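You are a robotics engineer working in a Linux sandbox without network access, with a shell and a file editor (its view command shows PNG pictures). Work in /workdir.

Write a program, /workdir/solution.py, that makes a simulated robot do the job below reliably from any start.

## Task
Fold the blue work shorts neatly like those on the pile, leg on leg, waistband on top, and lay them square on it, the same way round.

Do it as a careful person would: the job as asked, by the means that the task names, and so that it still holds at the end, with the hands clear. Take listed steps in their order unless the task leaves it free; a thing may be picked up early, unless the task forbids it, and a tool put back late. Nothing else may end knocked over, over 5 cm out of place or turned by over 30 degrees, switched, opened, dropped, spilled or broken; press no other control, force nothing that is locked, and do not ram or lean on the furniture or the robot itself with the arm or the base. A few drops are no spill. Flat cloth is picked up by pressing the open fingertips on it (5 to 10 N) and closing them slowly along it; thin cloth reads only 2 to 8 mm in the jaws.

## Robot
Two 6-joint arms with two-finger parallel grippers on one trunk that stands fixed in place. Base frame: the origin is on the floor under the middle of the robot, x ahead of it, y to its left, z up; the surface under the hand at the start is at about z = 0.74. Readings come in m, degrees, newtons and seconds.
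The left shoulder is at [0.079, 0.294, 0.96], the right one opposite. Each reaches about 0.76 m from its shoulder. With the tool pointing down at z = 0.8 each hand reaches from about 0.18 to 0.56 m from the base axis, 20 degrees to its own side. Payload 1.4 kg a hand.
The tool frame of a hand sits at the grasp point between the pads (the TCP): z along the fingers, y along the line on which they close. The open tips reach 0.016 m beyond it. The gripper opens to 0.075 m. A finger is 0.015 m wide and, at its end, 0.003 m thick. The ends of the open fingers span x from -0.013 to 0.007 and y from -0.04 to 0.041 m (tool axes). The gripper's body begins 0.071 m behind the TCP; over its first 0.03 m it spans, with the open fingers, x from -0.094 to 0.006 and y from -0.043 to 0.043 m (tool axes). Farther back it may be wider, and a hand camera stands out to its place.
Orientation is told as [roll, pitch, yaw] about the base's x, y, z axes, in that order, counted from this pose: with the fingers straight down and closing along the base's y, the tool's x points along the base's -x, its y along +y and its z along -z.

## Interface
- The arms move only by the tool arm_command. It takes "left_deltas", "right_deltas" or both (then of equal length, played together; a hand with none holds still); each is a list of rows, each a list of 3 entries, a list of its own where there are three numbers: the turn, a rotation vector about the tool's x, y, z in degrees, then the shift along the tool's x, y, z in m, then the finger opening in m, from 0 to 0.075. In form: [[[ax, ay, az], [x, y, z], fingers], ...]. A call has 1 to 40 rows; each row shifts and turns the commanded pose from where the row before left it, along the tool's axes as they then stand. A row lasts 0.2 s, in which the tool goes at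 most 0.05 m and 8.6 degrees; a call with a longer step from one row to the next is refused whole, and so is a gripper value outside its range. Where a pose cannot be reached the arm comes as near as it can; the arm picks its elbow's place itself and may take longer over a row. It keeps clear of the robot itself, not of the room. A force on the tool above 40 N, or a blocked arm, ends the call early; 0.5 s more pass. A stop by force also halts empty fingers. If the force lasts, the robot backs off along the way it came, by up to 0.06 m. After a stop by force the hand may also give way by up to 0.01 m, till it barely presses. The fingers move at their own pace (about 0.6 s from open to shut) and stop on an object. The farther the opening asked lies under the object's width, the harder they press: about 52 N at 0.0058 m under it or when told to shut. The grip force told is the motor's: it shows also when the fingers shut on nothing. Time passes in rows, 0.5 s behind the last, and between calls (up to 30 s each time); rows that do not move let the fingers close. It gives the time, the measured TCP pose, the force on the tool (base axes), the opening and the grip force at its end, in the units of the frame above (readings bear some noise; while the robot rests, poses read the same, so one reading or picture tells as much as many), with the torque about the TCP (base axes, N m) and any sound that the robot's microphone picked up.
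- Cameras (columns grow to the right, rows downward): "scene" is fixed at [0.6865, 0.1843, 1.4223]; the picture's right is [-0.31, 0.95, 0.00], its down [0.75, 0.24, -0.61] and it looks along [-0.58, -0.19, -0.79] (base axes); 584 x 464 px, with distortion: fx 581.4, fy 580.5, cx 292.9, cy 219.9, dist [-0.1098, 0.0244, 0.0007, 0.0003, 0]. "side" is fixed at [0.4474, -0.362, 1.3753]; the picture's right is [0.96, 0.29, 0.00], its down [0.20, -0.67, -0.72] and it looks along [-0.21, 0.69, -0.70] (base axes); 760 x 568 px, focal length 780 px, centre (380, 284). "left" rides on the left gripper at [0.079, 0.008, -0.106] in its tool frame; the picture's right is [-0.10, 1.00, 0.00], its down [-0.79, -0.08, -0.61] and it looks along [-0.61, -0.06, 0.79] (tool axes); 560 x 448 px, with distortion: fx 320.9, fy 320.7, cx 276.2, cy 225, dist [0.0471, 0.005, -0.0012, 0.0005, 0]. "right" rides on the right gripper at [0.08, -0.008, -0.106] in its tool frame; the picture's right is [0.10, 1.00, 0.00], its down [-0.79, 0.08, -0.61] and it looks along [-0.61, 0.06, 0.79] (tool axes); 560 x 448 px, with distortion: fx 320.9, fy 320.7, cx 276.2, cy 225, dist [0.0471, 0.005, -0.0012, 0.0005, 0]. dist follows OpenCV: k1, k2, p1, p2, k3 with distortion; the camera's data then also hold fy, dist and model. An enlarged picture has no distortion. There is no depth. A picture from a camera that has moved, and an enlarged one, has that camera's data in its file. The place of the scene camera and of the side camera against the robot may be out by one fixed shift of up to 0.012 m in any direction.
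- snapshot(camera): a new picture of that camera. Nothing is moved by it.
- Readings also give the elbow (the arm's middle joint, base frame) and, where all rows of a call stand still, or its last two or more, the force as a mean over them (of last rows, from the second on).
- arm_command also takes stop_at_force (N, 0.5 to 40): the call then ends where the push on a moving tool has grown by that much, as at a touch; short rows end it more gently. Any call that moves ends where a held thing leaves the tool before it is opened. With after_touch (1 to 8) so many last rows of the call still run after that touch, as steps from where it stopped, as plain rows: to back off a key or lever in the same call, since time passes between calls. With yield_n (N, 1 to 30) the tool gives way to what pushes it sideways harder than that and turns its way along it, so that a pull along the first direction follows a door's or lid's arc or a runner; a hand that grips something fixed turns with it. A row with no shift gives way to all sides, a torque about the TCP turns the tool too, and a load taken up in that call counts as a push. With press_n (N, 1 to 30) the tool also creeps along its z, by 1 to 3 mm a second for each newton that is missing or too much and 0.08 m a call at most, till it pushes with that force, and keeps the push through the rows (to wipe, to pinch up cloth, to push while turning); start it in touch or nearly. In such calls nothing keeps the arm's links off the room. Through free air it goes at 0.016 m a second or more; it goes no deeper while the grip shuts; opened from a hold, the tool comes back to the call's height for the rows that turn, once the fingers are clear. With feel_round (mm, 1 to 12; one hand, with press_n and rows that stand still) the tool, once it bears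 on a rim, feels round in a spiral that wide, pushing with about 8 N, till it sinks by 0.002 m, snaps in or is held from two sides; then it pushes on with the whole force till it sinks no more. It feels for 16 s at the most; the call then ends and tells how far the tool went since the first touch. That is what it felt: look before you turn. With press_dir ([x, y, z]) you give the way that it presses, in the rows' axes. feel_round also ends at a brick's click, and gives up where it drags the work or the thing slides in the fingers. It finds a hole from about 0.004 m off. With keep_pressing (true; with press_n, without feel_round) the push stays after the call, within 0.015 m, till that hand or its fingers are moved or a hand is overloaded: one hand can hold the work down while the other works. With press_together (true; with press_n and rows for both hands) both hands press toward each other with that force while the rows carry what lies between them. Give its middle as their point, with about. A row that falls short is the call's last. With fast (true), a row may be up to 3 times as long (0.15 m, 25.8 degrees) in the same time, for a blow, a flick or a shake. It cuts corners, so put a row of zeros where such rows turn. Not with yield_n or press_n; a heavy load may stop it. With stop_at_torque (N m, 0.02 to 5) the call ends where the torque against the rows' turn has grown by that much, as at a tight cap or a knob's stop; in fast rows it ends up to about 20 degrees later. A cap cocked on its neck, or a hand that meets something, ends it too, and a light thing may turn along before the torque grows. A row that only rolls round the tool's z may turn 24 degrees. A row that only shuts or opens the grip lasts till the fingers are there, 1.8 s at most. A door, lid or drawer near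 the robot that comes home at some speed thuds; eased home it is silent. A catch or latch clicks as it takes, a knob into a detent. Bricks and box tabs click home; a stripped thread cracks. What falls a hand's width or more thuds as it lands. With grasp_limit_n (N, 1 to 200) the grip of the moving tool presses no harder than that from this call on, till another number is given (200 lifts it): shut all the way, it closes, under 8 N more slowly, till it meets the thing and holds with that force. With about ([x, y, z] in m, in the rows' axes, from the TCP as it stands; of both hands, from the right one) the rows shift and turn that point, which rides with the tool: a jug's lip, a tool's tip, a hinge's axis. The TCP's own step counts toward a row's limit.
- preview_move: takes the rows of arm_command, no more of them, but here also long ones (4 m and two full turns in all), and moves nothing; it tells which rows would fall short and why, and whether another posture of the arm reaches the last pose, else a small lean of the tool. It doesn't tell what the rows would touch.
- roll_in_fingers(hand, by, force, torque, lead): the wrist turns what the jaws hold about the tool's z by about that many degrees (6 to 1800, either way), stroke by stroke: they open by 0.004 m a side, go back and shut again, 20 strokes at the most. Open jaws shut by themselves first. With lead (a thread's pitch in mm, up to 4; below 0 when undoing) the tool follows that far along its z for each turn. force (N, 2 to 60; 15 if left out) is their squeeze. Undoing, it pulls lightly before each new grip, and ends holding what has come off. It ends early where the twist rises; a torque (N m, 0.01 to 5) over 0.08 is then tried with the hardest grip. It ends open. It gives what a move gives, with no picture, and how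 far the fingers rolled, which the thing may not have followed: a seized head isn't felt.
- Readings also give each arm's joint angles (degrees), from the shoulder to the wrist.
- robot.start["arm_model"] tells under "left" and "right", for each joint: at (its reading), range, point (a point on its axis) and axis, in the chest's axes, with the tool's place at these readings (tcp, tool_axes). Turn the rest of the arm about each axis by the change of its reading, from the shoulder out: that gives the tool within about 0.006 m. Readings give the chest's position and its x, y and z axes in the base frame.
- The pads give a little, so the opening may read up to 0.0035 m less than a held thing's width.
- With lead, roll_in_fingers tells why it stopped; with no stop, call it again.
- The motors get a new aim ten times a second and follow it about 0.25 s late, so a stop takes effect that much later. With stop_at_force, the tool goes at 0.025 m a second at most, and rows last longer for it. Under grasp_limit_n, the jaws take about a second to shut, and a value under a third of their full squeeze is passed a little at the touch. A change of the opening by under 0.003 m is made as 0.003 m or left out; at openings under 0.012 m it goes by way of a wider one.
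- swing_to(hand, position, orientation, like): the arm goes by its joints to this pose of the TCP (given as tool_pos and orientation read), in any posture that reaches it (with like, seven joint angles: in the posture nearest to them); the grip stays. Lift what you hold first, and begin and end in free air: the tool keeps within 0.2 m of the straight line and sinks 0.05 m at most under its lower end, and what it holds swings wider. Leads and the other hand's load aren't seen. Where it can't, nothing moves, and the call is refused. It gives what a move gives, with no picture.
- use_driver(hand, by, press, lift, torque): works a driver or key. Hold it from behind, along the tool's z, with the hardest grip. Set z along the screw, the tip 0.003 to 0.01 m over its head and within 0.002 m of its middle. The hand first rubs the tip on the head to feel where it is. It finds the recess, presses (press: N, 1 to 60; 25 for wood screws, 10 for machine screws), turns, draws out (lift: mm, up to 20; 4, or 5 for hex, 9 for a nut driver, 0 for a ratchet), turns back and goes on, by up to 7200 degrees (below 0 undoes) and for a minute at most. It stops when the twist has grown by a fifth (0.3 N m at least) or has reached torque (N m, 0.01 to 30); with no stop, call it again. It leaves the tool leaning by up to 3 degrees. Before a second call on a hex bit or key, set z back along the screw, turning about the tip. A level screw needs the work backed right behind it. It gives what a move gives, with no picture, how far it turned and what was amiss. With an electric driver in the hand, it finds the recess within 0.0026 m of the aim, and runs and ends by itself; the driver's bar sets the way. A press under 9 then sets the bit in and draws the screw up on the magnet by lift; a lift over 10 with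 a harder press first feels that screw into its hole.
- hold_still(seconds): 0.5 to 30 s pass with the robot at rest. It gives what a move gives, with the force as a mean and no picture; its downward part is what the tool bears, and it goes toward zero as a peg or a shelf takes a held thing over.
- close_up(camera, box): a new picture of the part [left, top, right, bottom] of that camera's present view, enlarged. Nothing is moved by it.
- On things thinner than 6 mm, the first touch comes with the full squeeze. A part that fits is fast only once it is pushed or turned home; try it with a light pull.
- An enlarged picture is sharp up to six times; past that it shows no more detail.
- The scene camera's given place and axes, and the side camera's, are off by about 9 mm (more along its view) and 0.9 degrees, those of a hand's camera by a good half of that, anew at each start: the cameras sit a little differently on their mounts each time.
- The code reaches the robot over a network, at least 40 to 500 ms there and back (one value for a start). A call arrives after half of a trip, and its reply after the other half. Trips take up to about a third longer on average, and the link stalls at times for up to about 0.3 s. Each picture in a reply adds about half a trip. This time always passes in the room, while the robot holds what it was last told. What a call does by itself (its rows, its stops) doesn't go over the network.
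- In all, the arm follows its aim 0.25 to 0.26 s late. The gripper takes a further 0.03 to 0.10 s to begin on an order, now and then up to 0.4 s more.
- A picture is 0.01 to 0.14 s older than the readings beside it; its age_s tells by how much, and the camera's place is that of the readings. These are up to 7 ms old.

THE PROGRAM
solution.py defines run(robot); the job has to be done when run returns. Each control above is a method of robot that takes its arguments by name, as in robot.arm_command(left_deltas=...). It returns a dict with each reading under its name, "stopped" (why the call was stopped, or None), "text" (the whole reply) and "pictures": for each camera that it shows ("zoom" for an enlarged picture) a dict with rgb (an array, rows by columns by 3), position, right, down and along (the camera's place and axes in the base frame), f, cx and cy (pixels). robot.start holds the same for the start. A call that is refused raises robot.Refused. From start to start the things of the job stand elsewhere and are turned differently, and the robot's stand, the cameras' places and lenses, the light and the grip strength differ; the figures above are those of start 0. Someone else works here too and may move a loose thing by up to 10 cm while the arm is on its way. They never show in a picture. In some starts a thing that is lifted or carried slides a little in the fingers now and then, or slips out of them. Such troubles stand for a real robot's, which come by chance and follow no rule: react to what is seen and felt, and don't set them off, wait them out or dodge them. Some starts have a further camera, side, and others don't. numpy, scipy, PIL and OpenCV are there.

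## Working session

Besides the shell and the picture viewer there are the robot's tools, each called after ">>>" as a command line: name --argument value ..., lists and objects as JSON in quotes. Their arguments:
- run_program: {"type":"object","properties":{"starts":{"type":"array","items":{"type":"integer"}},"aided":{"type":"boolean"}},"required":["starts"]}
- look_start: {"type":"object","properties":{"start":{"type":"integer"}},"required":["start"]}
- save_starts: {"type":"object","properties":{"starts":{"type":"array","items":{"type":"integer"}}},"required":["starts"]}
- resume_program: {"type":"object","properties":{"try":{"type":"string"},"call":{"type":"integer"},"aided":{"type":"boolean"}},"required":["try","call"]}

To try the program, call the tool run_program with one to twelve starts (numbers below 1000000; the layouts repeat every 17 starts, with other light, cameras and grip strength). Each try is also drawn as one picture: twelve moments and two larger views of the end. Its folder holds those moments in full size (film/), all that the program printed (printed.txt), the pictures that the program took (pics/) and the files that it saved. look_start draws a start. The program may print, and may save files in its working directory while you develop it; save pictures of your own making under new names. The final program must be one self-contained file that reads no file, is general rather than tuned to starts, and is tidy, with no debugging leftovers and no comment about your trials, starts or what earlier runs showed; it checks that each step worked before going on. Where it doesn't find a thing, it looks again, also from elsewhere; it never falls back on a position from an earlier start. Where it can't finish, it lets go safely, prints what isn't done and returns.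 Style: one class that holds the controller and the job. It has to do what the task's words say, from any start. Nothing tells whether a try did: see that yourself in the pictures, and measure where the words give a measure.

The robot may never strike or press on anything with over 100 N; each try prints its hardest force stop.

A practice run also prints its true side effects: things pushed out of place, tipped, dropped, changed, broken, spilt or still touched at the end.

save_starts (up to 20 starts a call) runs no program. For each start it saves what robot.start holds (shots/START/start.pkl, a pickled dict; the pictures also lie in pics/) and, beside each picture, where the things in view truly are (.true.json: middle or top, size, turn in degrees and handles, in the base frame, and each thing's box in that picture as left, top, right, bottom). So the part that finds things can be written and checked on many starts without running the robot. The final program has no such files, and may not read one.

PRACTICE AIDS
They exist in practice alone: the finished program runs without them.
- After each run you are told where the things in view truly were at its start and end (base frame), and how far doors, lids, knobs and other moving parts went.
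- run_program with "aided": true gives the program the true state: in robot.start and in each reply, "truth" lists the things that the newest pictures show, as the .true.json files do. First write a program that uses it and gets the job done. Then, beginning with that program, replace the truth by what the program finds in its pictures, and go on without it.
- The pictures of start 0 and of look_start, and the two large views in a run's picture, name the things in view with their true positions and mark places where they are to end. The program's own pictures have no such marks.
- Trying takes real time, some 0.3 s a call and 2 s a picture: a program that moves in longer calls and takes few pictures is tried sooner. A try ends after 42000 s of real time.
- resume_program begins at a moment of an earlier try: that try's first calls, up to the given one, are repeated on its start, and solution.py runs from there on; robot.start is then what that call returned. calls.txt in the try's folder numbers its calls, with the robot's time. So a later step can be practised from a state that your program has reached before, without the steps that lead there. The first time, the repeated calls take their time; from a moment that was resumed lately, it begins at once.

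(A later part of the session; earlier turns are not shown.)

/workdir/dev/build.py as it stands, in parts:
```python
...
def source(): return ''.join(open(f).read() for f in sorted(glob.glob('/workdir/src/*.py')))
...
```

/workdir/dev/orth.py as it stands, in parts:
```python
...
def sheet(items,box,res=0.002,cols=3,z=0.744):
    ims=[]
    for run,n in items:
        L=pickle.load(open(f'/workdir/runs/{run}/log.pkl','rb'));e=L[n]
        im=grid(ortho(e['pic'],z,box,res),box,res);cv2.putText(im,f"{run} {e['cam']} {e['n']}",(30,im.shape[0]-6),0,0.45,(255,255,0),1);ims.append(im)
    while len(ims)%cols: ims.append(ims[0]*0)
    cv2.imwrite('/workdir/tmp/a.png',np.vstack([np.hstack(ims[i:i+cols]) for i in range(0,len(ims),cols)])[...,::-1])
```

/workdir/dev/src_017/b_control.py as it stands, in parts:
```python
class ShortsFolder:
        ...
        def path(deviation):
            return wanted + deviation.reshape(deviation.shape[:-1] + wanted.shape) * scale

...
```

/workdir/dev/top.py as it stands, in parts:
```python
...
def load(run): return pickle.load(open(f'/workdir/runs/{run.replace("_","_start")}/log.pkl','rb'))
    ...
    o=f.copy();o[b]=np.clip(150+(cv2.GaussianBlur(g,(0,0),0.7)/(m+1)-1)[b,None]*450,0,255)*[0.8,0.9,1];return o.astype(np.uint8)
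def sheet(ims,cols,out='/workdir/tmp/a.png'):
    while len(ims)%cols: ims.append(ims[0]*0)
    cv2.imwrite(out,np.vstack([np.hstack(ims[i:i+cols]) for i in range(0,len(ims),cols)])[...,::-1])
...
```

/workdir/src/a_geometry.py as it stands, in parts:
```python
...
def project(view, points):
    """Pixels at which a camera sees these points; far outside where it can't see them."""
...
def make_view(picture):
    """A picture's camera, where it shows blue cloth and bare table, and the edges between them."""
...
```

```bash
cd /workdir; cat runs/019_start114/log.txt | cut -c1-220; ls runs/019_start114 runs/019_start114/pics; cat runs/019_start106/log.txt | cut -c1-200; cat dev/spy.py; cat dev/build.py
```

```text
variant {'X': 'pat'}
#1 survey<run t=5 w=13 | l [0.31  0.281 0.929] [ 34. -27. -15.] F[-2. -0.  0.] w0.0750 | r [ 0.339 -0.271  1.041] [100. -28.   5.] F[ 2. -0.  1.] w0.0750 
#4 survey<run t=9 w=23 | l [0.279 0.019 0.964] [ 45. -20.   5.] F[-2.  4. -3.] w0.0750 | r [ 0.37  -0.44   0.928] [49. 14. 34.] F[-4.  2. -1.] w0.0750 
#7 survey<run t=15 w=40 | l [0.299 0.021 0.917] [-93.  18.  -1.] F[ 2. -4.  0.] w0.0750 | r [ 0.302 -0.419  1.   ] [-60.   0.  12.] F[-3.  1. -2.] w0.0750 
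#10 survey<run t=19 w=52 | l [0.324 0.451 0.949] [-32. -12.  20.] F[-3. -2. -2.] w0.0750 | r [ 0.32  -0.002  0.929] [-48.  14.  10.] F[-2. -3. -1.] w0.0750 
#13 survey<run t=24 w=68 | l [0.428 0.371 1.003] [-78.   8.  24.] F[-4. -2. -3.] w0.0750 | r [ 0.37  -0.38   0.979] [49. 10. 30.] F[-4.  3. -2.] w0.0750 
    fit@17 survey<run [ 0.195 -0.07   0.044] from [ 0.18  -0.072 -5.   ] seen 0.91 bare 0.05 | true base [ 0.194 -0.06   0.113] corners [0.001 0.317] [0.48  0.194] neck [ 0.481 -0.001] top 0.758
    fit@17 find_pile<survey [ 0.172 -0.436  4.132] from [ 0.16  -0.464 10.   ] seen 0.74 bare 0.21 | [ 0.181 -0.421  4.   ]
    joints [[-0.1, 0.5, 0.0, 3.5, 1.2, -0.3], [0.3, 0.3, -0.1, -5.6, 0.4, -1.0]] mount [[5.7, 3.2, -7.7], [7.4, 0.6, -4.2]]
#18 take<take_hem t=30 w=89 | r [0.227 0.238 0.796] [72.  0. 25.] F[-2. -7.  0.] w0.0600 
    fit@22 take<take_hem [ 0.194 -0.069  0.232] from [ 0.195 -0.07   0.044] seen 0.87 bare 0.00 | true base [ 0.194 -0.06   0.113] corners [0.001 0.317] [0.48  0.194] neck [ 0.481 -0.001] top 0.758
#23 touch<take t=33 w=115 | r [0.228 0.239 0.757] [72.  0. 25.] F[ 2.  4. 10.] w0.0600 
#24 touch<take t=34 w=164 | r [0.228 0.239 0.756] [72.  0. 25.] F[1. 2. 9.] w0.0600 
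#25 gather<take t=37 w=287 | r [0.252 0.24  0.756] [72.  1. 27.] F[-3. -5.  7.] w0.0030 
     take [0.064 0.299] 
#26 rise<take_waist t=38 w=326 | r [0.252 0.231 0.763] [72.  1. 25.] F[ 0.  1. -2.] w0.0030 
#27 take_waist<fold_leg_on_leg t=39 w=369 | r [0.268 0.134 0.794] [72.  1. 27.] F[ 3.  6. -1.] w0.0030 
#28 take<take_waist t=43 w=479 | l [0.631 0.12  0.796] [-21.  -0.  29.] F[-8.  3.  1.] w0.0450 
    fit@32 take<take_waist [ 0.194 -0.072 -0.082] from [ 0.195 -0.07   0.044] seen 0.65 bare 0.18 | true base [ 0.194 -0.061  0.281] corners [0.067 0.207] [0.48  0.195] neck [ 0.48 -0.  ] top 0.794
#33 rise<take t=45 w=554 | l [0.628 0.121 0.917] [-20.  -0.  31.] F[-10.   3.  -1.] w0.0450 
    fit@37 find<take [ 0.19  -0.062 -1.688] from [ 0.195 -0.07   0.044] seen 0.63 bare 0.00 | true base [ 0.194 -0.061  0.281] corners [0.067 0.207] [0.48  0.195] neck [ 0.48 -0.  ] top 0.794
#38 take<take_waist t=49 w=669 | l [0.63  0.119 0.79 ] [-21.  -0.  29.] F[ 2. -0.  1.] w0.0450 
    fit@42 take<take_waist [ 0.191 -0.063 -1.739] from [ 0.19  -0.062 -1.688] seen 0.53 bare 0.20 | true base [ 0.194 -0.061  0.281] corners [0.067 0.207] [0.48  0.195] neck [ 0.48 -0.  ] top 0.794
#43 rise<take t=51 w=726 | l [0.629 0.118 0.911] [-21.   0.  31.] F[-6.  2. -1.] w0.0450 
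    fit@47 find<take [ 0.189 -0.057 -2.265] from [ 0.19  -0.062 -1.688] seen 0.57 bare 0.00 | true base [ 0.194 -0.061  0.281] corners [0.067 0.207] [0.48  0.195] neck [ 0.48 -0.  ] top 0.794
#48 take<take_waist t=54 w=798 | l [0.632 0.12  0.793] [-22.   0.  29.] F[ 0. -0.  3.] w0.0450 
    fit@52 take<take_waist [ 0.19  -0.059 -2.201] from [ 0.189 -0.057 -2.265] seen 0.55 bare 0.19 | true base [ 0.194 -0.061  0.281] corners [0.067 0.207] [0.48  0.195] neck [ 0.48 -0.  ] top 0.794
#53 rise<take t=56 w=855 | l [0.63  0.119 0.91 ] [-22.   0.  31.] F[ 1.  1. -0.] w0.0450 
    fit@57 find<take [ 0.189 -0.057 -2.47 ] from [ 0.189 -0.057 -2.265] seen 0.61 bare 0.01 | true base [ 0.194 -0.061  0.281] corners [0.067 0.207] [0.48  0.195] neck [ 0.48 -0.  ] top 0.794
#58 take<take_waist t=60 w=934 | l [0.632 0.12  0.795] [-22.   0.  30.] F[-0. -1.  2.] w0.0450 
    fit@62 take<take_waist [ 0.189 -0.059 -2.333] from [ 0.189 -0.057 -2.47 ] seen 0.50 bare 0.19 | true base [ 0.194 -0.061  0.281] corners [0.067 0.207] [0.48  0.195] neck [ 0.48 -0.  ] top 0.795
#63 rise<take t=62 w=996 | l [0.631 0.122 0.915] [-22.   0.  32.] F[-7.  2. -2.] w0.0450 
    fit@67 find<take [ 0.189 -0.056 -2.486] from [ 0.189 -0.057 -2.47 ] seen 0.40 bare 0.01 | true base [ 0.194 -0.061  0.281] corners [0.067 0.207] [0.48  0.195] neck [ 0.48 -0.  ] top 0.795
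    before pat hems [118 560] [18 41] waist [503 128] [529 521] neck [517 326] box [ 59 560] [18 41] [503 128] [529 521] top 0.795 [0.774, 0.744, 0.745, 0.75]
#68 pat<run t=69 w=1088 | r [ 0.432 -0.587  0.819] [-85.  -1.  -1.] F[ 8. -6. -1.] w0.0150 
#69 touch<pat t=70 w=1091 | r [ 0.435 -0.596  0.796] [-86.   1.   1.] F[-6.  5. -1.] w0.0150 
#70 touch<pat t=71 w=1094 | r [ 0.433 -0.594  0.788] [-86.   1.   1.] F[0. 1. 1.] w0.0150 
#71 touch<pat t=72 w=1097 | r [ 0.432 -0.594  0.781] [-86.   1.   1.] F[-1.  1.  2.] w0.0150 
#72 touch<pat t=73 w=1100 | r [ 0.432 -0.593  0.773] [-86.   1.   1.] F[-6.  6.  2.] w0.0150 
#73 touch<pat t=75 w=1104 | r [ 0.432 -0.593  0.77 ] [-86.   1.   1.] F[ 0. -0.  4.] w0.0150 
#74 rise<pat t=76 w=1112 | r [ 0.431 -0.591  0.844] [-86.   2.   1.] F[ 8. -6.  1.] w0.0150 
#75 pat<run t=79 w=1119 | r [ 0.401 -0.611  0.828] [-86.   0.   0.] F[-0.  1.  1.] w0.0150 
#76 touch<pat t=80 w=1123 | r [ 0.4   -0.609  0.793] [-86.  -0.   0.] F[-0.  0.  1.] w0.0150 
#77 touch<pat t=81 w=1126 | r [ 0.4   -0.608  0.785] [-86.  -0.   0.] F[-0.  1.  2.] w0.0150 
#78 touch<pat t=82 w=1130 | r [ 0.398 -0.608  0.777] [-86.  -0.   0.] F[-1.  1.  1.] w0.0150 
#79 touch<pat t=83 w=1134 | r [ 0.398 -0.608  0.771] [-86.   0.   0.] F[ 1. -1.  4.] w0.0150 
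#80 touch<pat t=84 w=1138 | r [ 0.399 -0.608  0.769] [-86.   0.   0.] F[ 2. -2.  8.] w0.0150 
#81 rise<pat t=86 w=1143 | r [ 0.398 -0.607  0.841] [-86.  -0.  -1.] F[ 2. -2. -3.] w0.0150 
#82 look_at_pile<note t=88 w=1150 | r [ 0.305 -0.481  0.996] [-96.  10.  -6.] F[ 2. -1.  2.] w0.0747 
    after pat hems [138 486] [18 41] waist [503 128] [530 521] neck [517 326] box [ 59 561] [18 41] [503 128] [530 521] top 0.770 [0.77, 0.744, 0.745, 0.75]
END hems [138 486] [18 41] waist [503 128] [530 521] neck [517 326] box [ 59 561] [18 41] [503 128] [530 521] top 0.770
runs/019_start114:
calls.txt
film
film.png
log.pkl
log.txt
pics
printed.txt
solution.py

runs/019_start114/pics:
000_left.json
000_left.png
000_right.json
000_right.png
000_scene.json
000_scene.png
000_side.json
000_side.png
002_left.json
002_left.png
003_right.json
003_right.png
006_left.json
006_left.png
007_right.json
007_right.png
010_left.json
010_left.png
011_right.json
011_right.png
013_left.json
013_left.png
014_right.json
014_right.png
017_left.json
017_left.png
018_right.json
018_right.png
019_scene.json
019_scene.png
020_side.json
020_side.png
023_left.json
023_left.png
024_right.json
024_right.png
025_scene.json
025_scene.png
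026_side.json
026_side.png
035_left.json
035_left.png
036_right.json
036_right.png
037_scene.json
037_scene.png
038_side.json
038_side.png
040_left.json
040_left.png
041_right.json
041_right.png
042_scene.json
042_scene.png
043_side.json
043_side.png
045_left.json
045_left.png
046_right.json
046_right.png
047_scene.json
047_scene.png
048_side.json
048_side.png
050_left.json
050_left.png
051_right.json
051_right.png
052_scene.json
052_scene.png
053_side.json
053_side.png
055_left.json
055_left.png
056_right.json
056_right.png
057_scene.json
057_scene.png
058_side.json
058_side.png
060_left.json
060_left.png
061_right.json
061_right.png
062_scene.json
062_scene.png
063_side.json
063_side.png
065_left.json
065_left.png
066_right.json
066_right.png
067_scene.json
067_scene.png
068_side.json
068_side.png
070_left.json
070_left.png
071_right.json
071_right.png
072_scene.json
072_scene.png
073_side.json
073_side.png
093_right.json
093_right.png
variant {'REACH': 0.79, 'TOW': 44}
#1 survey<run t=5 w=12 | l [0.311 0.281 0.929] [ 34. -27. -15.] F[ 0. -0.  0.] w0.0750 | r [ 0.34 -0.27  1.04] [100. -28.   5.] F[2. 1. 1.] w0.0750 
#4 survey<run t=9 w=27 | l [0.278 0.02  0.963] [ 45. -19.   5.] F[-2.  2. -2.] w0.0750 | r [ 0.37 -0.44  0.93] [50. 14. 34.] F[-3.  2. -0.] w0.0750 
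#7 survey<run t=16 w=48 | l [0.299 0.021 0.917] [-93.  18.  -1.] F[ 2. -3.  0.] w0.0750 | r [ 0.302 -0.419  1.   ] [-60.   1.  12.] F[-1.  1. -2.] w0.0750 
#10 survey<run t=21 w=60 | l [0.322 0.452 0.952] [-32. -11.  20.] F[-4. -3. -2.] w0.0750 | r [ 0.319 -0.002  0.929] [-48.  14.  10.] F[-1. -3. -1.] w0.0750 
#13 survey<run t=26 w=76 | l [0.431 0.37  0.999] [-78.   8.  24.] F[-4. -1. -2.] w0.0750 | r [ 0.369 -0.38   0.98 ] [49.  9. 30.] F[-1.  0.  0.] w0.0750 
    fit@17 survey<run [ 0.195 -0.105 -0.132] from [ 0.172 -0.104 -5.   ] seen 0.50 bare 0.08 | true base [ 0.194 -0.11   0.113] corners [0.001 0.317] [0.48  0.194] neck [ 0.481 -0.001] top 0.758
#18 survey<run t=33 w=95 | l [0.309 0.279 0.93 ] [ 33. -27. -15.] F[-2. -2. -0.] w0.0750 | r [ 0.341 -0.27   1.039] [100. -27.   6.] F[ 1. -0.  1.] w0.0750 
#21 survey<run t=37 w=106 | l [0.283 0.019 0.963] [ 45. -20.   6.] F[-2.  3. -1.] w0.0750 | r [ 0.372 -0.442  0.932] [50. 13. 34.] F[-3.  3. -0.] w0.0750 
#24 survey<run t=44 w=126 | l [0.298 0.021 0.918] [-94.  18.  -0.] F[ 2. -5.  1.] w0.0750 | r [ 0.3   -0.418  1.   ] [-60.   0.  12.] F[-4.  1. -2.] w0.0750 
#27 survey<run t=48 w=140 | l [0.324 0.451 0.951] [-32. -12.  20.] F[-3. -3. -1.] w0.0750 | r [ 0.32  -0.002  0.931] [-48.  14.  10.] F[-3. -3. -1.] w0.0750 
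#30 survey<run t=54 w=157 | l [0.43  0.371 0.999] [-77.   8.  24.] F[-3. -2. -2.] w0.0750 | r [ 0.37  -0.38   0.978] [48. 10. 30.] F[-3.  2. -2.] w0.0750 
    fit@34 survey<run [ 0.195 -0.106 -0.069] from [  0.154  -0.084 -15.   ] seen 0.51 bare 0.05 | true base [ 0.194 -0.11   0.113] corners [0.001 0.317] [0.48  0.194] neck [ 0.481 -0.001] top 0.758
#35 survey<run t=61 w=180 | l [0.308 0.279 0.93 ] [ 33. -27. -15.] F[3. 1. 0.] w0.0750 | r [ 0.338 -0.27   1.041] [100. -28.   6.] F[ 2. -1.  3.] w0.0750 
#38 survey<run t=65 w=195 | l [0.282 0.019 0.962] [ 45. -20.   6.] F[-2.  3. -1.] w0.0750 | r [ 0.373 -0.44   0.931] [50. 13. 34.] F[-4.  3. -1.] w0.0750 
#41 survey<run t=72 w=217 | l [0.3   0.022 0.92 ] [-93.  19.  -0.] F[ 2. -4.  1.] w0.0750 | r [ 0.3   -0.419  1.001] [-60.   0.  11.] F[-2.  1. -2.] w0.0750 
#44 survey<run t=76 w=233 | l [0.323 0.451 0.953] [-32. -11.  20.] F[-2. -1.  0.] w0.0750 | r [ 0.319 -0.001  0.927] [-48.  14.  10.] F[-2. -3. -1.] w0.0750 
#47 survey<run t=82 w=251 | l [0.429 0.369 1.   ] [-78.   8.  24.] F[-4. -2. -3.] w0.0750 | r [ 0.37  -0.38   0.982] [49.  9. 30.] F[-4.  2. -1.] w0.0750 
    fit@51 survey<run [ 0.195 -0.105 -0.073] from [ 0.172 -0.104 -5.   ] seen 0.50 bare 0.16 | true base [ 0.194 -0.11   0.113] corners [0.001 0.317] [0.48  0.194] neck [ 0.481 -0.001] top 0.758
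    before leg hems [-101  658] [-79  24] waist [397 160] [382 552] neck [390 358] box [-101  658] [-79  24] [397 160] [382 552] top 0.758 [0.746, 0.746, 0.747, 0.751]
Traceback (most recent call last):
  File "solution.py", line 1080, in run
    if 'after' in globals(): after(c, spy)
                             ~~~~~^^^^^^^^
  File "solution.py", line 1091, in after
    if X=='leg': c.slide(RIGHT,c.over_pile(place(P,[0.165,-0.255]),0),0.02*unit(P[2]-90),3)
                                           ~~~~~^^^^^^^^^^^^^^^^^^
  File "solution.py", line 98, in place
    return np.asarray(points, float) @ [unit(pose[2]), unit(pose[2] + 90)] + pose[:2]
                                             ~~~~^^^
TypeError: 'NoneType' object is not subscriptable

END hems [-101  658] [-79  24] waist [397 160] [382 552] neck [390 358] box [-101  658] [-79  24] [397 160] [382 552] top 0.758


# ---- development wrapper
import pickle, sys, time
np.set_printoptions(suppress=True, precision=3, linewidth=200)
SKIP = {'arm_command', 'snapshot', 'fit', 'plan', 'plan_hands', '<lambda>', 'send', 'play', 'travel', 'press', 'look', 'call', '<listcomp>', '<genexpr>', 'inner', 'look_at', 'after'}
def where(n=2):
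    f = sys._getframe(1); out = []
    while f and len(out) < n:
        if f.f_code.co_name not in SKIP: out.append(f.f_code.co_name)
        f = f.f_back
    return '<'.join(out)
class Spy:
    def __init__(s, robot):
        s.r = robot; s.start = robot.start; s.Refused = robot.Refused; s.n = 0; s.log = []; s.f = open('log.txt', 'w'); s.t0 = time.time(); s.truth = {}
        s.note(robot.start)
    def note(s, o):
        for i, t in enumerate(o.get('truth') or []): s.truth[t['name'] + ('_top' if 'folded' in t['name'] and t['centre'][2] > 0.757 else '')] = t
    def say(s, *a): print(*a, file=s.f, flush=True)
    def arm_command(s, **kw):
        o = s.r.arm_command(**kw); s.n += 1; s.c.last = o; S = s.c.now()
        s.say('#%d %s t=%.0f w=%.0f' % (s.n, where(), o['time_s'], time.time() - s.t0), *['| %s %s %s F%s w%.4f' % (h[0], S[k, :3], S[k, 3:].round(0), np.round(o[h + '_wrist_force']), o[h + '_grip_width']) for k, h in enumerate(HANDS) if h + '_deltas' in kw], o['stopped'] or '')
        for l in o['text'].split('\n'):
            if 'of reach' in l or 'sound' in l: s.say('    !', l[:250])
        return o
    def snapshot(s, camera):
        o = s.r.snapshot(camera=camera); s.n += 1; s.note(o)
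        s.log.append(dict(n=s.n, cam=camera, tag=where(), pic=o['pictures'][camera], read={k: v for k, v in s.c.last.items() if k != 'pictures'}, truth=list(s.truth.values()), bias=s.c.bias.copy(), mount=s.c.mount.copy(), pile=s.c.pile))
        return o
    def shorts(s):
        t = s.truth.get('blue work shorts')
        if not t: return ''
        K = np.array(t['own_corners']); a = heading(K[2, :2] - K[1, :2]) - heading(np.array([0.48, 0.118])); b = np.r_[K[1, :2] - place([0, 0, a], [0, -0.317]), a]
        return 'true base %s corners %s neck %s top %.3f' % (b, ' '.join(str(local(b, k)) for k in K[[0, 3]]), local(b, t['neck']), t['top_z'])
    def pile(s):
        t = s.truth.get('folded blue shorts_top')
        if t: a = t['yaw'] + 90; return np.r_[t['centre'][:2] - place([0, 0, a], [0.139, -0.1585]), a]
    def packet(s):
        t, p = s.truth.get('blue work shorts'), s.pile()
        if t and p is not None: return 'hems %s waist %s neck %s box %s top %.3f' % tuple([' '.join(str(np.round(1000 * local(p, k)).astype(int)) for k in K) for K in (t['own_corners'][:2], t['own_corners'][2:], [t['neck']], t['corners'])] + [t['top_z']])
_fit, _overhang = fit, overhang
def run(robot):
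    global fit
    spy = Spy(robot); c = spy.c = ShortsFolder(spy)
    if type(robot).__name__ == 'Fake': robot.attach(c)
    st = robot.start; key = tuple(np.round(st['pictures']['scene']['position'], 4)) + (st['pictures']['scene']['rgb'].mean(),)
    V = VARS[min(VARS, key=lambda k: np.abs(np.array(k) - key).sum())] if VARS else {}
    spy.say('variant', V); vars(c).update(V)
    def fit(views, outline, pose, *a, **kw):
        r = _fit(views, outline, pose, *a, **kw)
        spy.say('    fit@%d %s' % (spy.n, where()), r.pose, 'from', np.array(pose), 'seen %.2f bare %.2f |' % (r.seen, r.bare), spy.pile() if outline is FOLDED else spy.shorts()); return r
    def watch(name, cams=()):
        f = getattr(c, name)
        def inner(*a, **kw):
            if cams and name == 'let_go': c.look(*cams)
            r = f(*a, **kw)
            if name in ('take', 'take_across', 'landing'): spy.say('    ', name, str(r).replace(chr(10), ''), c.pile if name == 'landing' else '')
            if name == 'survey': spy.say('    joints', np.degrees(c.bias[:24].reshape(2, 12)[:, :6] * JOINT_SIGMA).round(1).tolist(), 'mount', (1000 * c.mount).round(1).tolist())
            if cams and name != 'let_go': c.look(*cams)
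            return r
        setattr(c, name, inner)
    for name in ('take', 'take_across', 'landing', 'survey'): watch(name)
    for name, cams in WATCH: watch(name, cams)
    _plan = c.plan
    def plan(wanted, weights, *a, **kw):
        S = _plan(wanted, weights, *a, **kw); M = c.clearances(S, kw.get('headroom', 0.015))
        if M.min() < 0.011: spy.say('    tight', where(3), [int(i) for i in np.unravel_index(M.argmin(), M.shape)], '%.3f' % M.min())
        return S
    c.plan = plan
    global overhang
    def overhang(view, pose):
        r = _overhang(view, pose); spy.say('    overhang', (1000 * r).round(), spy.packet()); return r
    try:
        c.run()
        if 'after' in globals(): after(c, spy)
    except Exception:
        import traceback; spy.say(traceback.format_exc()); print('EXC', traceback.format_exc()[-200:])
    finally:
        spy.log[0]['first'] = dict(robot.start, pictures=list(robot.start['pictures'])); pickle.dump(spy.log, open('log.pkl', 'wb')); spy.say('END', spy.packet()); print(V, 't=%.0f' % c.last['time_s'], spy.packet()); fit = _fit
import pickle,numpy as np,glob
def fp(st): return tuple(float(x) for x in np.round(st['pictures']['scene']['position'],4))+(round(float(st['pictures']['scene']['rgb'].mean()),1),)
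def source(): return ''.join(open(f).read() for f in sorted(glob.glob('/workdir/src/*.py')))
def build(V={},watch=(),extra=''):
    VARS={fp(pickle.load(open(f'/workdir/shots/{n}/start.pkl','rb'))):v for n,v in V.items()}
    open('/workdir/solution.py','w').write(source()+open('/workdir/dev/spy.py').read()+extra+f'VARS={VARS}\nWATCH={list(watch)}\n')
def final(): open('/workdir/solution.py','w').write(source())
```

View /workdir/runs/019_start114/film.png

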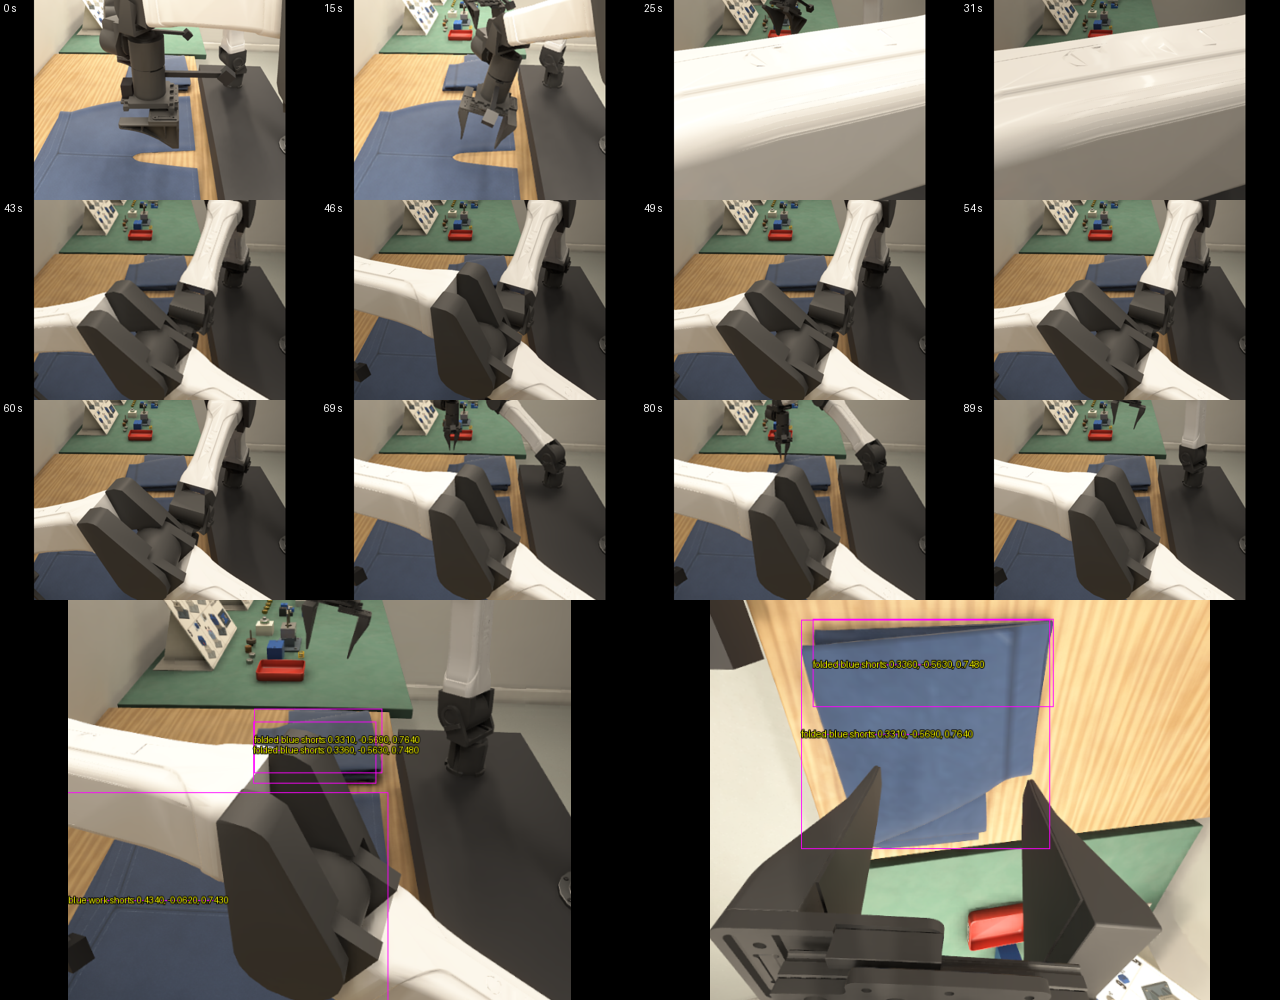

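View /workdir/runs/019_start106/film.png

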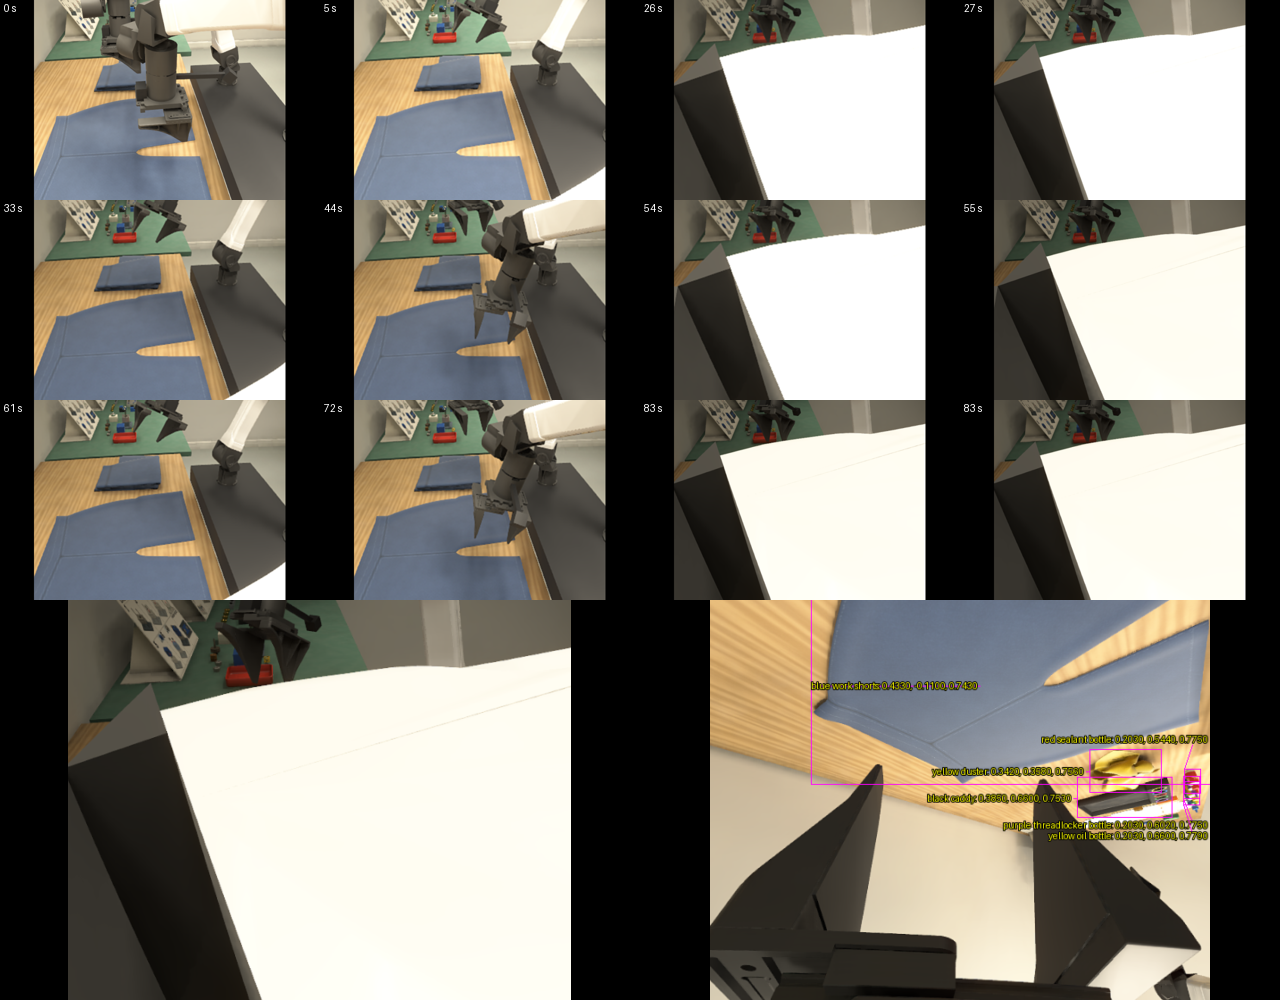

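```bash
cd /workdir; cat > dev/masks.py <<'E'
import sys,pickle;sys.path.insert(0,'dev');from build import *
exec(source())
out=[]
for a in sys.argv[1:]:
    run,ns=a.split(':');L=pickle.load(open(f'runs/{run}/log.pkl','rb'))
    for n in ns.split(','):
        e=[e for e in L if e['n']==int(n)][0];v=make_view(e['pic']);im=e['pic']['rgb'].copy()
        m=im//3;m[v.cloth]=(40,80,255);m[v.wood]=(230,160,40)
        if len(v.edges):
            for p in project(v,v.centre+v.edges@v.axes): cv2.circle(m,tuple(int(x) for x in p),2,(0,255,0),-1)
        t=np.hstack([cv2.resize(x,(390,312),interpolation=cv2.INTER_AREA) for x in (im,m)]);cv2.putText(t,f"{run} {n} {e['cam']}",(3,14),0,.5,(255,0,255),1);out.append(t)
if len(out)%2: out.append(out[0]*0)
cv2.imwrite('tmp/a.png',np.vstack([np.hstack(out[i:i+2]) for i in range(0,len(out),2)])[...,::-1])
E
python3 dev/masks.py 019_start114:29,30,31,32 019_start106:2,3,11,12
```

```text
(no output)
```

View /workdir/tmp/a.png

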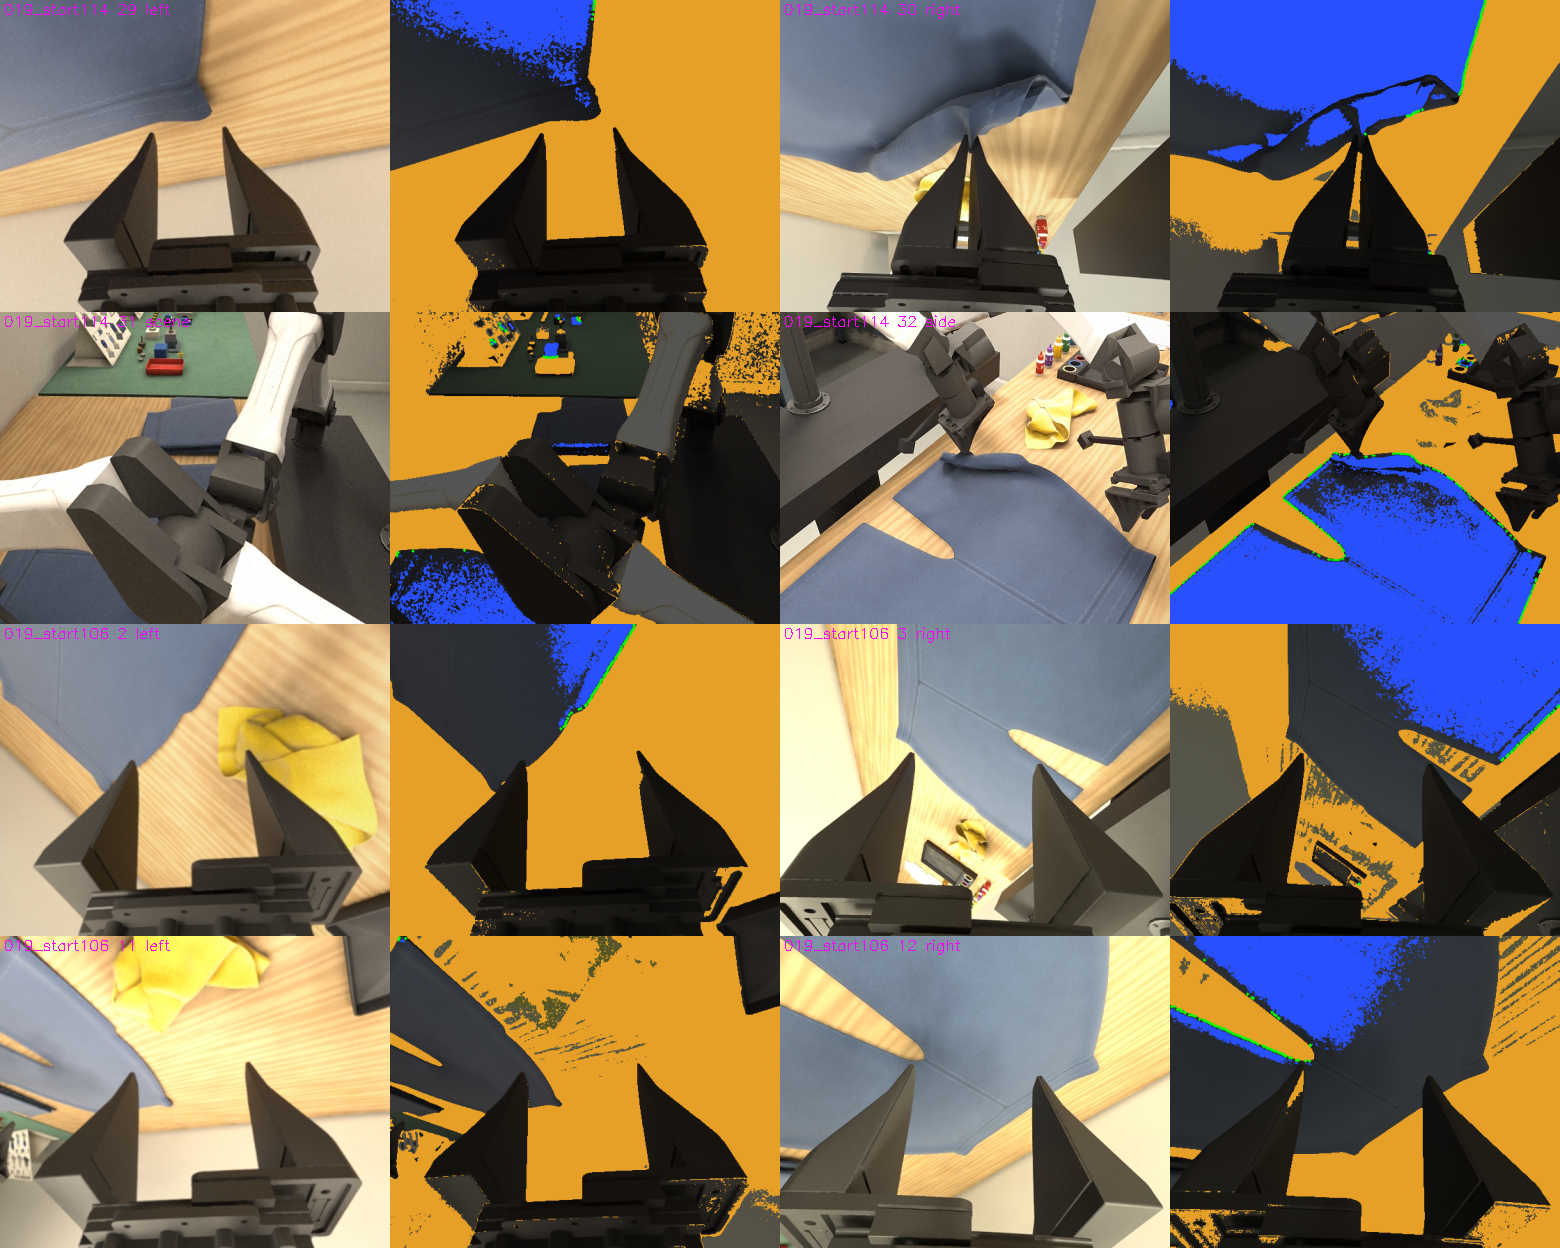

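>>> save_starts --starts '[200,201,202,203,204,205,206,207,208,209,210,211,212,213,214,215,216,217,218,219]'

```text
shots/200: start.pkl, pics/000_scene.true.json, pics/000_right.true.json, pics/000_left.true.json, pics/000_side.true.json
shots/201: start.pkl, pics/000_scene.true.json, pics/000_right.true.json, pics/000_left.true.json, pics/000_side.true.json
shots/202: start.pkl, pics/000_scene.true.json, pics/000_right.true.json, pics/000_left.true.json, pics/000_side.true.json
shots/203: start.pkl, pics/000_scene.true.json, pics/000_right.true.json, pics/000_left.true.json, pics/000_side.true.json
shots/204: start.pkl, pics/000_scene.true.json, pics/000_right.true.json, pics/000_left.true.json, pics/000_side.true.json
shots/205: start.pkl, pics/000_scene.true.json, pics/000_right.true.json, pics/000_left.true.json, pics/000_side.true.json
shots/206: start.pkl, pics/000_scene.true.json, pics/000_right.true.json, pics/000_left.true.json, pics/000_side.true.json
shots/207: start.pkl, pics/000_scene.true.json, pics/000_right.true.json, pics/000_left.true.json, pics/000_side.true.json
shots/208: start.pkl, pics/000_scene.true.json, pics/000_right.true.json, pics/000_left.true.json, pics/000_side.true.json
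shots/209: start.pkl, pics/000_scene.true.json, pics/000_right.true.json, pics/000_left.true.json, pics/000_side.true.json
shots/210: start.pkl, pics/000_scene.true.json, pics/000_right.true.json, pics/000_left.true.json, pics/000_side.true.json
shots/211: start.pkl, pics/000_scene.true.json, pics/000_right.true.json, pics/000_left.true.json, pics/000_side.true.json
shots/212: start.pkl, pics/000_scene.true.json, pics/000_right.true.json, pics/000_left.true.json, pics/000_side.true.json
shots/213: start.pkl, pics/000_scene.true.json, pics/000_right.true.json, pics/000_left.true.json, pics/000_side.true.json
shots/214: start.pkl, pics/000_scene.true.json, pics/000_right.true.json, pics/000_left.true.json, pics/000_side.true.json
shots/215: start.pkl, pics/000_scene.true.json, pics/000_right.true.json, pics/000_left.true.json, pics/000_side.true.json
shots/216: start.pkl, pics/000_scene.true.json, pics/000_right.true.json, pics/000_left.true.json, pics/000_side.true.json
shots/217: start.pkl, pics/000_scene.true.json, pics/000_right.true.json, pics/000_left.true.json, pics/000_side.true.json
shots/218: start.pkl, pics/000_scene.true.json, pics/000_right.true.json, pics/000_left.true.json, pics/000_side.true.json
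shots/219: start.pkl, pics/000_scene.true.json, pics/000_right.true.json, pics/000_left.true.json, pics/000_side.true.json
```

>>> save_starts --starts '[220,221,222,223,224,225,226,227,228,229,230,231,232,233,234,235,236,237,238,239]'

```text
shots/220: start.pkl, pics/000_scene.true.json, pics/000_right.true.json, pics/000_left.true.json, pics/000_side.true.json
shots/221: start.pkl, pics/000_scene.true.json, pics/000_right.true.json, pics/000_left.true.json, pics/000_side.true.json
shots/222: start.pkl, pics/000_scene.true.json, pics/000_right.true.json, pics/000_left.true.json, pics/000_side.true.json
shots/223: start.pkl, pics/000_scene.true.json, pics/000_right.true.json, pics/000_left.true.json, pics/000_side.true.json
shots/224: start.pkl, pics/000_scene.true.json, pics/000_right.true.json, pics/000_left.true.json, pics/000_side.true.json
shots/225: start.pkl, pics/000_scene.true.json, pics/000_right.true.json, pics/000_left.true.json, pics/000_side.true.json
shots/226: start.pkl, pics/000_scene.true.json, pics/000_right.true.json, pics/000_left.true.json, pics/000_side.true.json
shots/227: start.pkl, pics/000_scene.true.json, pics/000_right.true.json, pics/000_left.true.json, pics/000_side.true.json
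shots/228: start.pkl, pics/000_scene.true.json, pics/000_right.true.json, pics/000_left.true.json, pics/000_side.true.json
shots/229: start.pkl, pics/000_scene.true.json, pics/000_right.true.json, pics/000_left.true.json, pics/000_side.true.json
shots/230: start.pkl, pics/000_scene.true.json, pics/000_right.true.json, pics/000_left.true.json, pics/000_side.true.json
shots/231: start.pkl, pics/000_scene.true.json, pics/000_right.true.json, pics/000_left.true.json, pics/000_side.true.json
shots/232: start.pkl, pics/000_scene.true.json, pics/000_right.true.json, pics/000_left.true.json, pics/000_side.true.json
shots/233: start.pkl, pics/000_scene.true.json, pics/000_right.true.json, pics/000_left.true.json, pics/000_side.true.json
shots/234: start.pkl, pics/000_scene.true.json, pics/000_right.true.json, pics/000_left.true.json, pics/000_side.true.json
shots/235: start.pkl, pics/000_scene.true.json, pics/000_right.true.json, pics/000_left.true.json, pics/000_side.true.json
shots/236: start.pkl, pics/000_scene.true.json, pics/000_right.true.json, pics/000_left.true.json, pics/000_side.true.json
shots/237: start.pkl, pics/000_scene.true.json, pics/000_right.true.json, pics/000_left.true.json, pics/000_side.true.json
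shots/238: start.pkl, pics/000_scene.true.json, pics/000_right.true.json, pics/000_left.true.json, pics/000_side.true.json
shots/239: start.pkl, pics/000_scene.true.json, pics/000_right.true.json, pics/000_left.true.json, pics/000_side.true.json
```

>>> save_starts --starts '[240,241,242,243,244,245,246,247,248,249,250,251,252,253,254,255,256,257,258,259]'

```text
shots/240: start.pkl, pics/000_scene.true.json, pics/000_right.true.json, pics/000_left.true.json, pics/000_side.true.json
shots/241: start.pkl, pics/000_scene.true.json, pics/000_right.true.json, pics/000_left.true.json, pics/000_side.true.json
shots/242: start.pkl, pics/000_scene.true.json, pics/000_right.true.json, pics/000_left.true.json, pics/000_side.true.json
shots/243: start.pkl, pics/000_scene.true.json, pics/000_right.true.json, pics/000_left.true.json, pics/000_side.true.json
shots/244: start.pkl, pics/000_scene.true.json, pics/000_right.true.json, pics/000_left.true.json, pics/000_side.true.json
shots/245: start.pkl, pics/000_scene.true.json, pics/000_right.true.json, pics/000_left.true.json, pics/000_side.true.json
shots/246: start.pkl, pics/000_scene.true.json, pics/000_right.true.json, pics/000_left.true.json, pics/000_side.true.json
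shots/247: start.pkl, pics/000_scene.true.json, pics/000_right.true.json, pics/000_left.true.json, pics/000_side.true.json
shots/248: start.pkl, pics/000_scene.true.json, pics/000_right.true.json, pics/000_left.true.json, pics/000_side.true.json
shots/249: start.pkl, pics/000_scene.true.json, pics/000_right.true.json, pics/000_left.true.json, pics/000_side.true.json
shots/250: start.pkl, pics/000_scene.true.json, pics/000_right.true.json, pics/000_left.true.json, pics/000_side.true.json
shots/251: start.pkl, pics/000_scene.true.json, pics/000_right.true.json, pics/000_left.true.json, pics/000_side.true.json
shots/252: start.pkl, pics/000_scene.true.json, pics/000_right.true.json, pics/000_left.true.json, pics/000_side.true.json
shots/253: start.pkl, pics/000_scene.true.json, pics/000_right.true.json, pics/000_left.true.json, pics/000_side.true.json
shots/254: start.pkl, pics/000_scene.true.json, pics/000_right.true.json, pics/000_left.true.json, pics/000_side.true.json
shots/255: start.pkl, pics/000_scene.true.json, pics/000_right.true.json, pics/000_left.true.json, pics/000_side.true.json
shots/256: start.pkl, pics/000_scene.true.json, pics/000_right.true.json, pics/000_left.true.json, pics/000_side.true.json
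shots/257: start.pkl, pics/000_scene.true.json, pics/000_right.true.json, pics/000_left.true.json, pics/000_side.true.json
shots/258: start.pkl, pics/000_scene.true.json, pics/000_right.true.json, pics/000_left.true.json, pics/000_side.true.json
shots/259: start.pkl, pics/000_scene.true.json, pics/000_right.true.json, pics/000_left.true.json, pics/000_side.true.json
```

```bash
cd /workdir; ls shots | wc -l; cat > dev/starts.py <<'E'
import pickle,cv2,numpy as np,sys
cam=sys.argv[1];ns=list(range(200,260))
T=[]
for n in ns:
    st=pickle.load(open(f'shots/{n}/start.pkl','rb'));p=st['pictures']
    im=cv2.resize(p[cam]['rgb'],(160,128),interpolation=cv2.INTER_AREA) if cam in p else np.zeros((128,160,3),np.uint8)
    cv2.putText(im,str(n),(2,12),0,.4,(255,0,255),1);T.append(im)
rows=[np.hstack(T[i:i+10]) for i in range(0,60,10)]
cv2.imwrite('tmp/%s.png'%sys.argv[2],np.vstack(rows)[...,::-1])
E
python3 dev/starts.py left a; python3 dev/starts.py scene b; python3 - <<'E'
import pickle,numpy as np
for n in range(200,218):
    st=pickle.load(open(f'/workdir/shots/{n}/start.pkl','rb'));p=st['pictures']
    print(n,n%17,[(c,np.round(p[c]['position'],2).tolist()) for c in ('scene','side') if c in p])
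E
```

```text
98
200 13 [('scene', [0.77, 0.15, 1.35]), ('side', [0.42, -0.55, 1.36])]
201 14 [('scene', [0.46, -0.5, 1.33]), ('side', [0.72, 0.1, 1.39])]
202 15 [('scene', [0.56, -0.43, 1.33]), ('side', [0.23, 0.5, 1.3])]
203 16 [('scene', [0.7, 0.19, 1.39]), ('side', [0.64, -0.67, 1.56])]
204 0 [('scene', [0.67, -0.28, 1.31]), ('side', [0.12, 0.54, 1.31])]
205 1 [('scene', [0.15, -0.58, 1.27]), ('side', [0.46, 0.39, 1.34])]
206 2 [('scene', [0.69, 0.22, 1.38]), ('side', [0.37, -0.45, 1.38])]
207 3 [('scene', [0.55, 0.43, 1.31]), ('side', [0.75, -0.26, 1.31])]
208 4 [('scene', [0.18, -0.48, 1.4]), ('side', [0.71, -0.22, 1.4])]
209 5 [('scene', [0.14, 0.62, 1.23]), ('side', [0.48, -0.44, 1.23])]
210 6 [('scene', [0.77, 0.22, 1.42]), ('side', [0.17, 0.51, 1.28])]
211 7 [('scene', [0.71, -0.02, 1.4]), ('side', [0.44, 0.58, 1.29])]
212 8 [('scene', [0.46, -0.36, 1.36]), ('side', [0.75, 0.23, 1.36])]
213 9 [('scene', [0.22, 0.51, 1.35]), ('side', [0.78, -0.17, 1.35])]
214 10 [('scene', [0.77, -0.04, 1.4]), ('side', [0.54, 0.79, 1.56])]
215 11 [('scene', [0.72, 0.21, 1.35]), ('side', [0.53, -0.43, 1.35])]
216 12 [('scene', [0.71, -0.15, 1.4]), ('side', [0.71, 0.48, 1.67])]
217 13 [('scene', [0.7, -0.23, 1.44]), ('side', [0.16, -0.57, 1.29])]
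```

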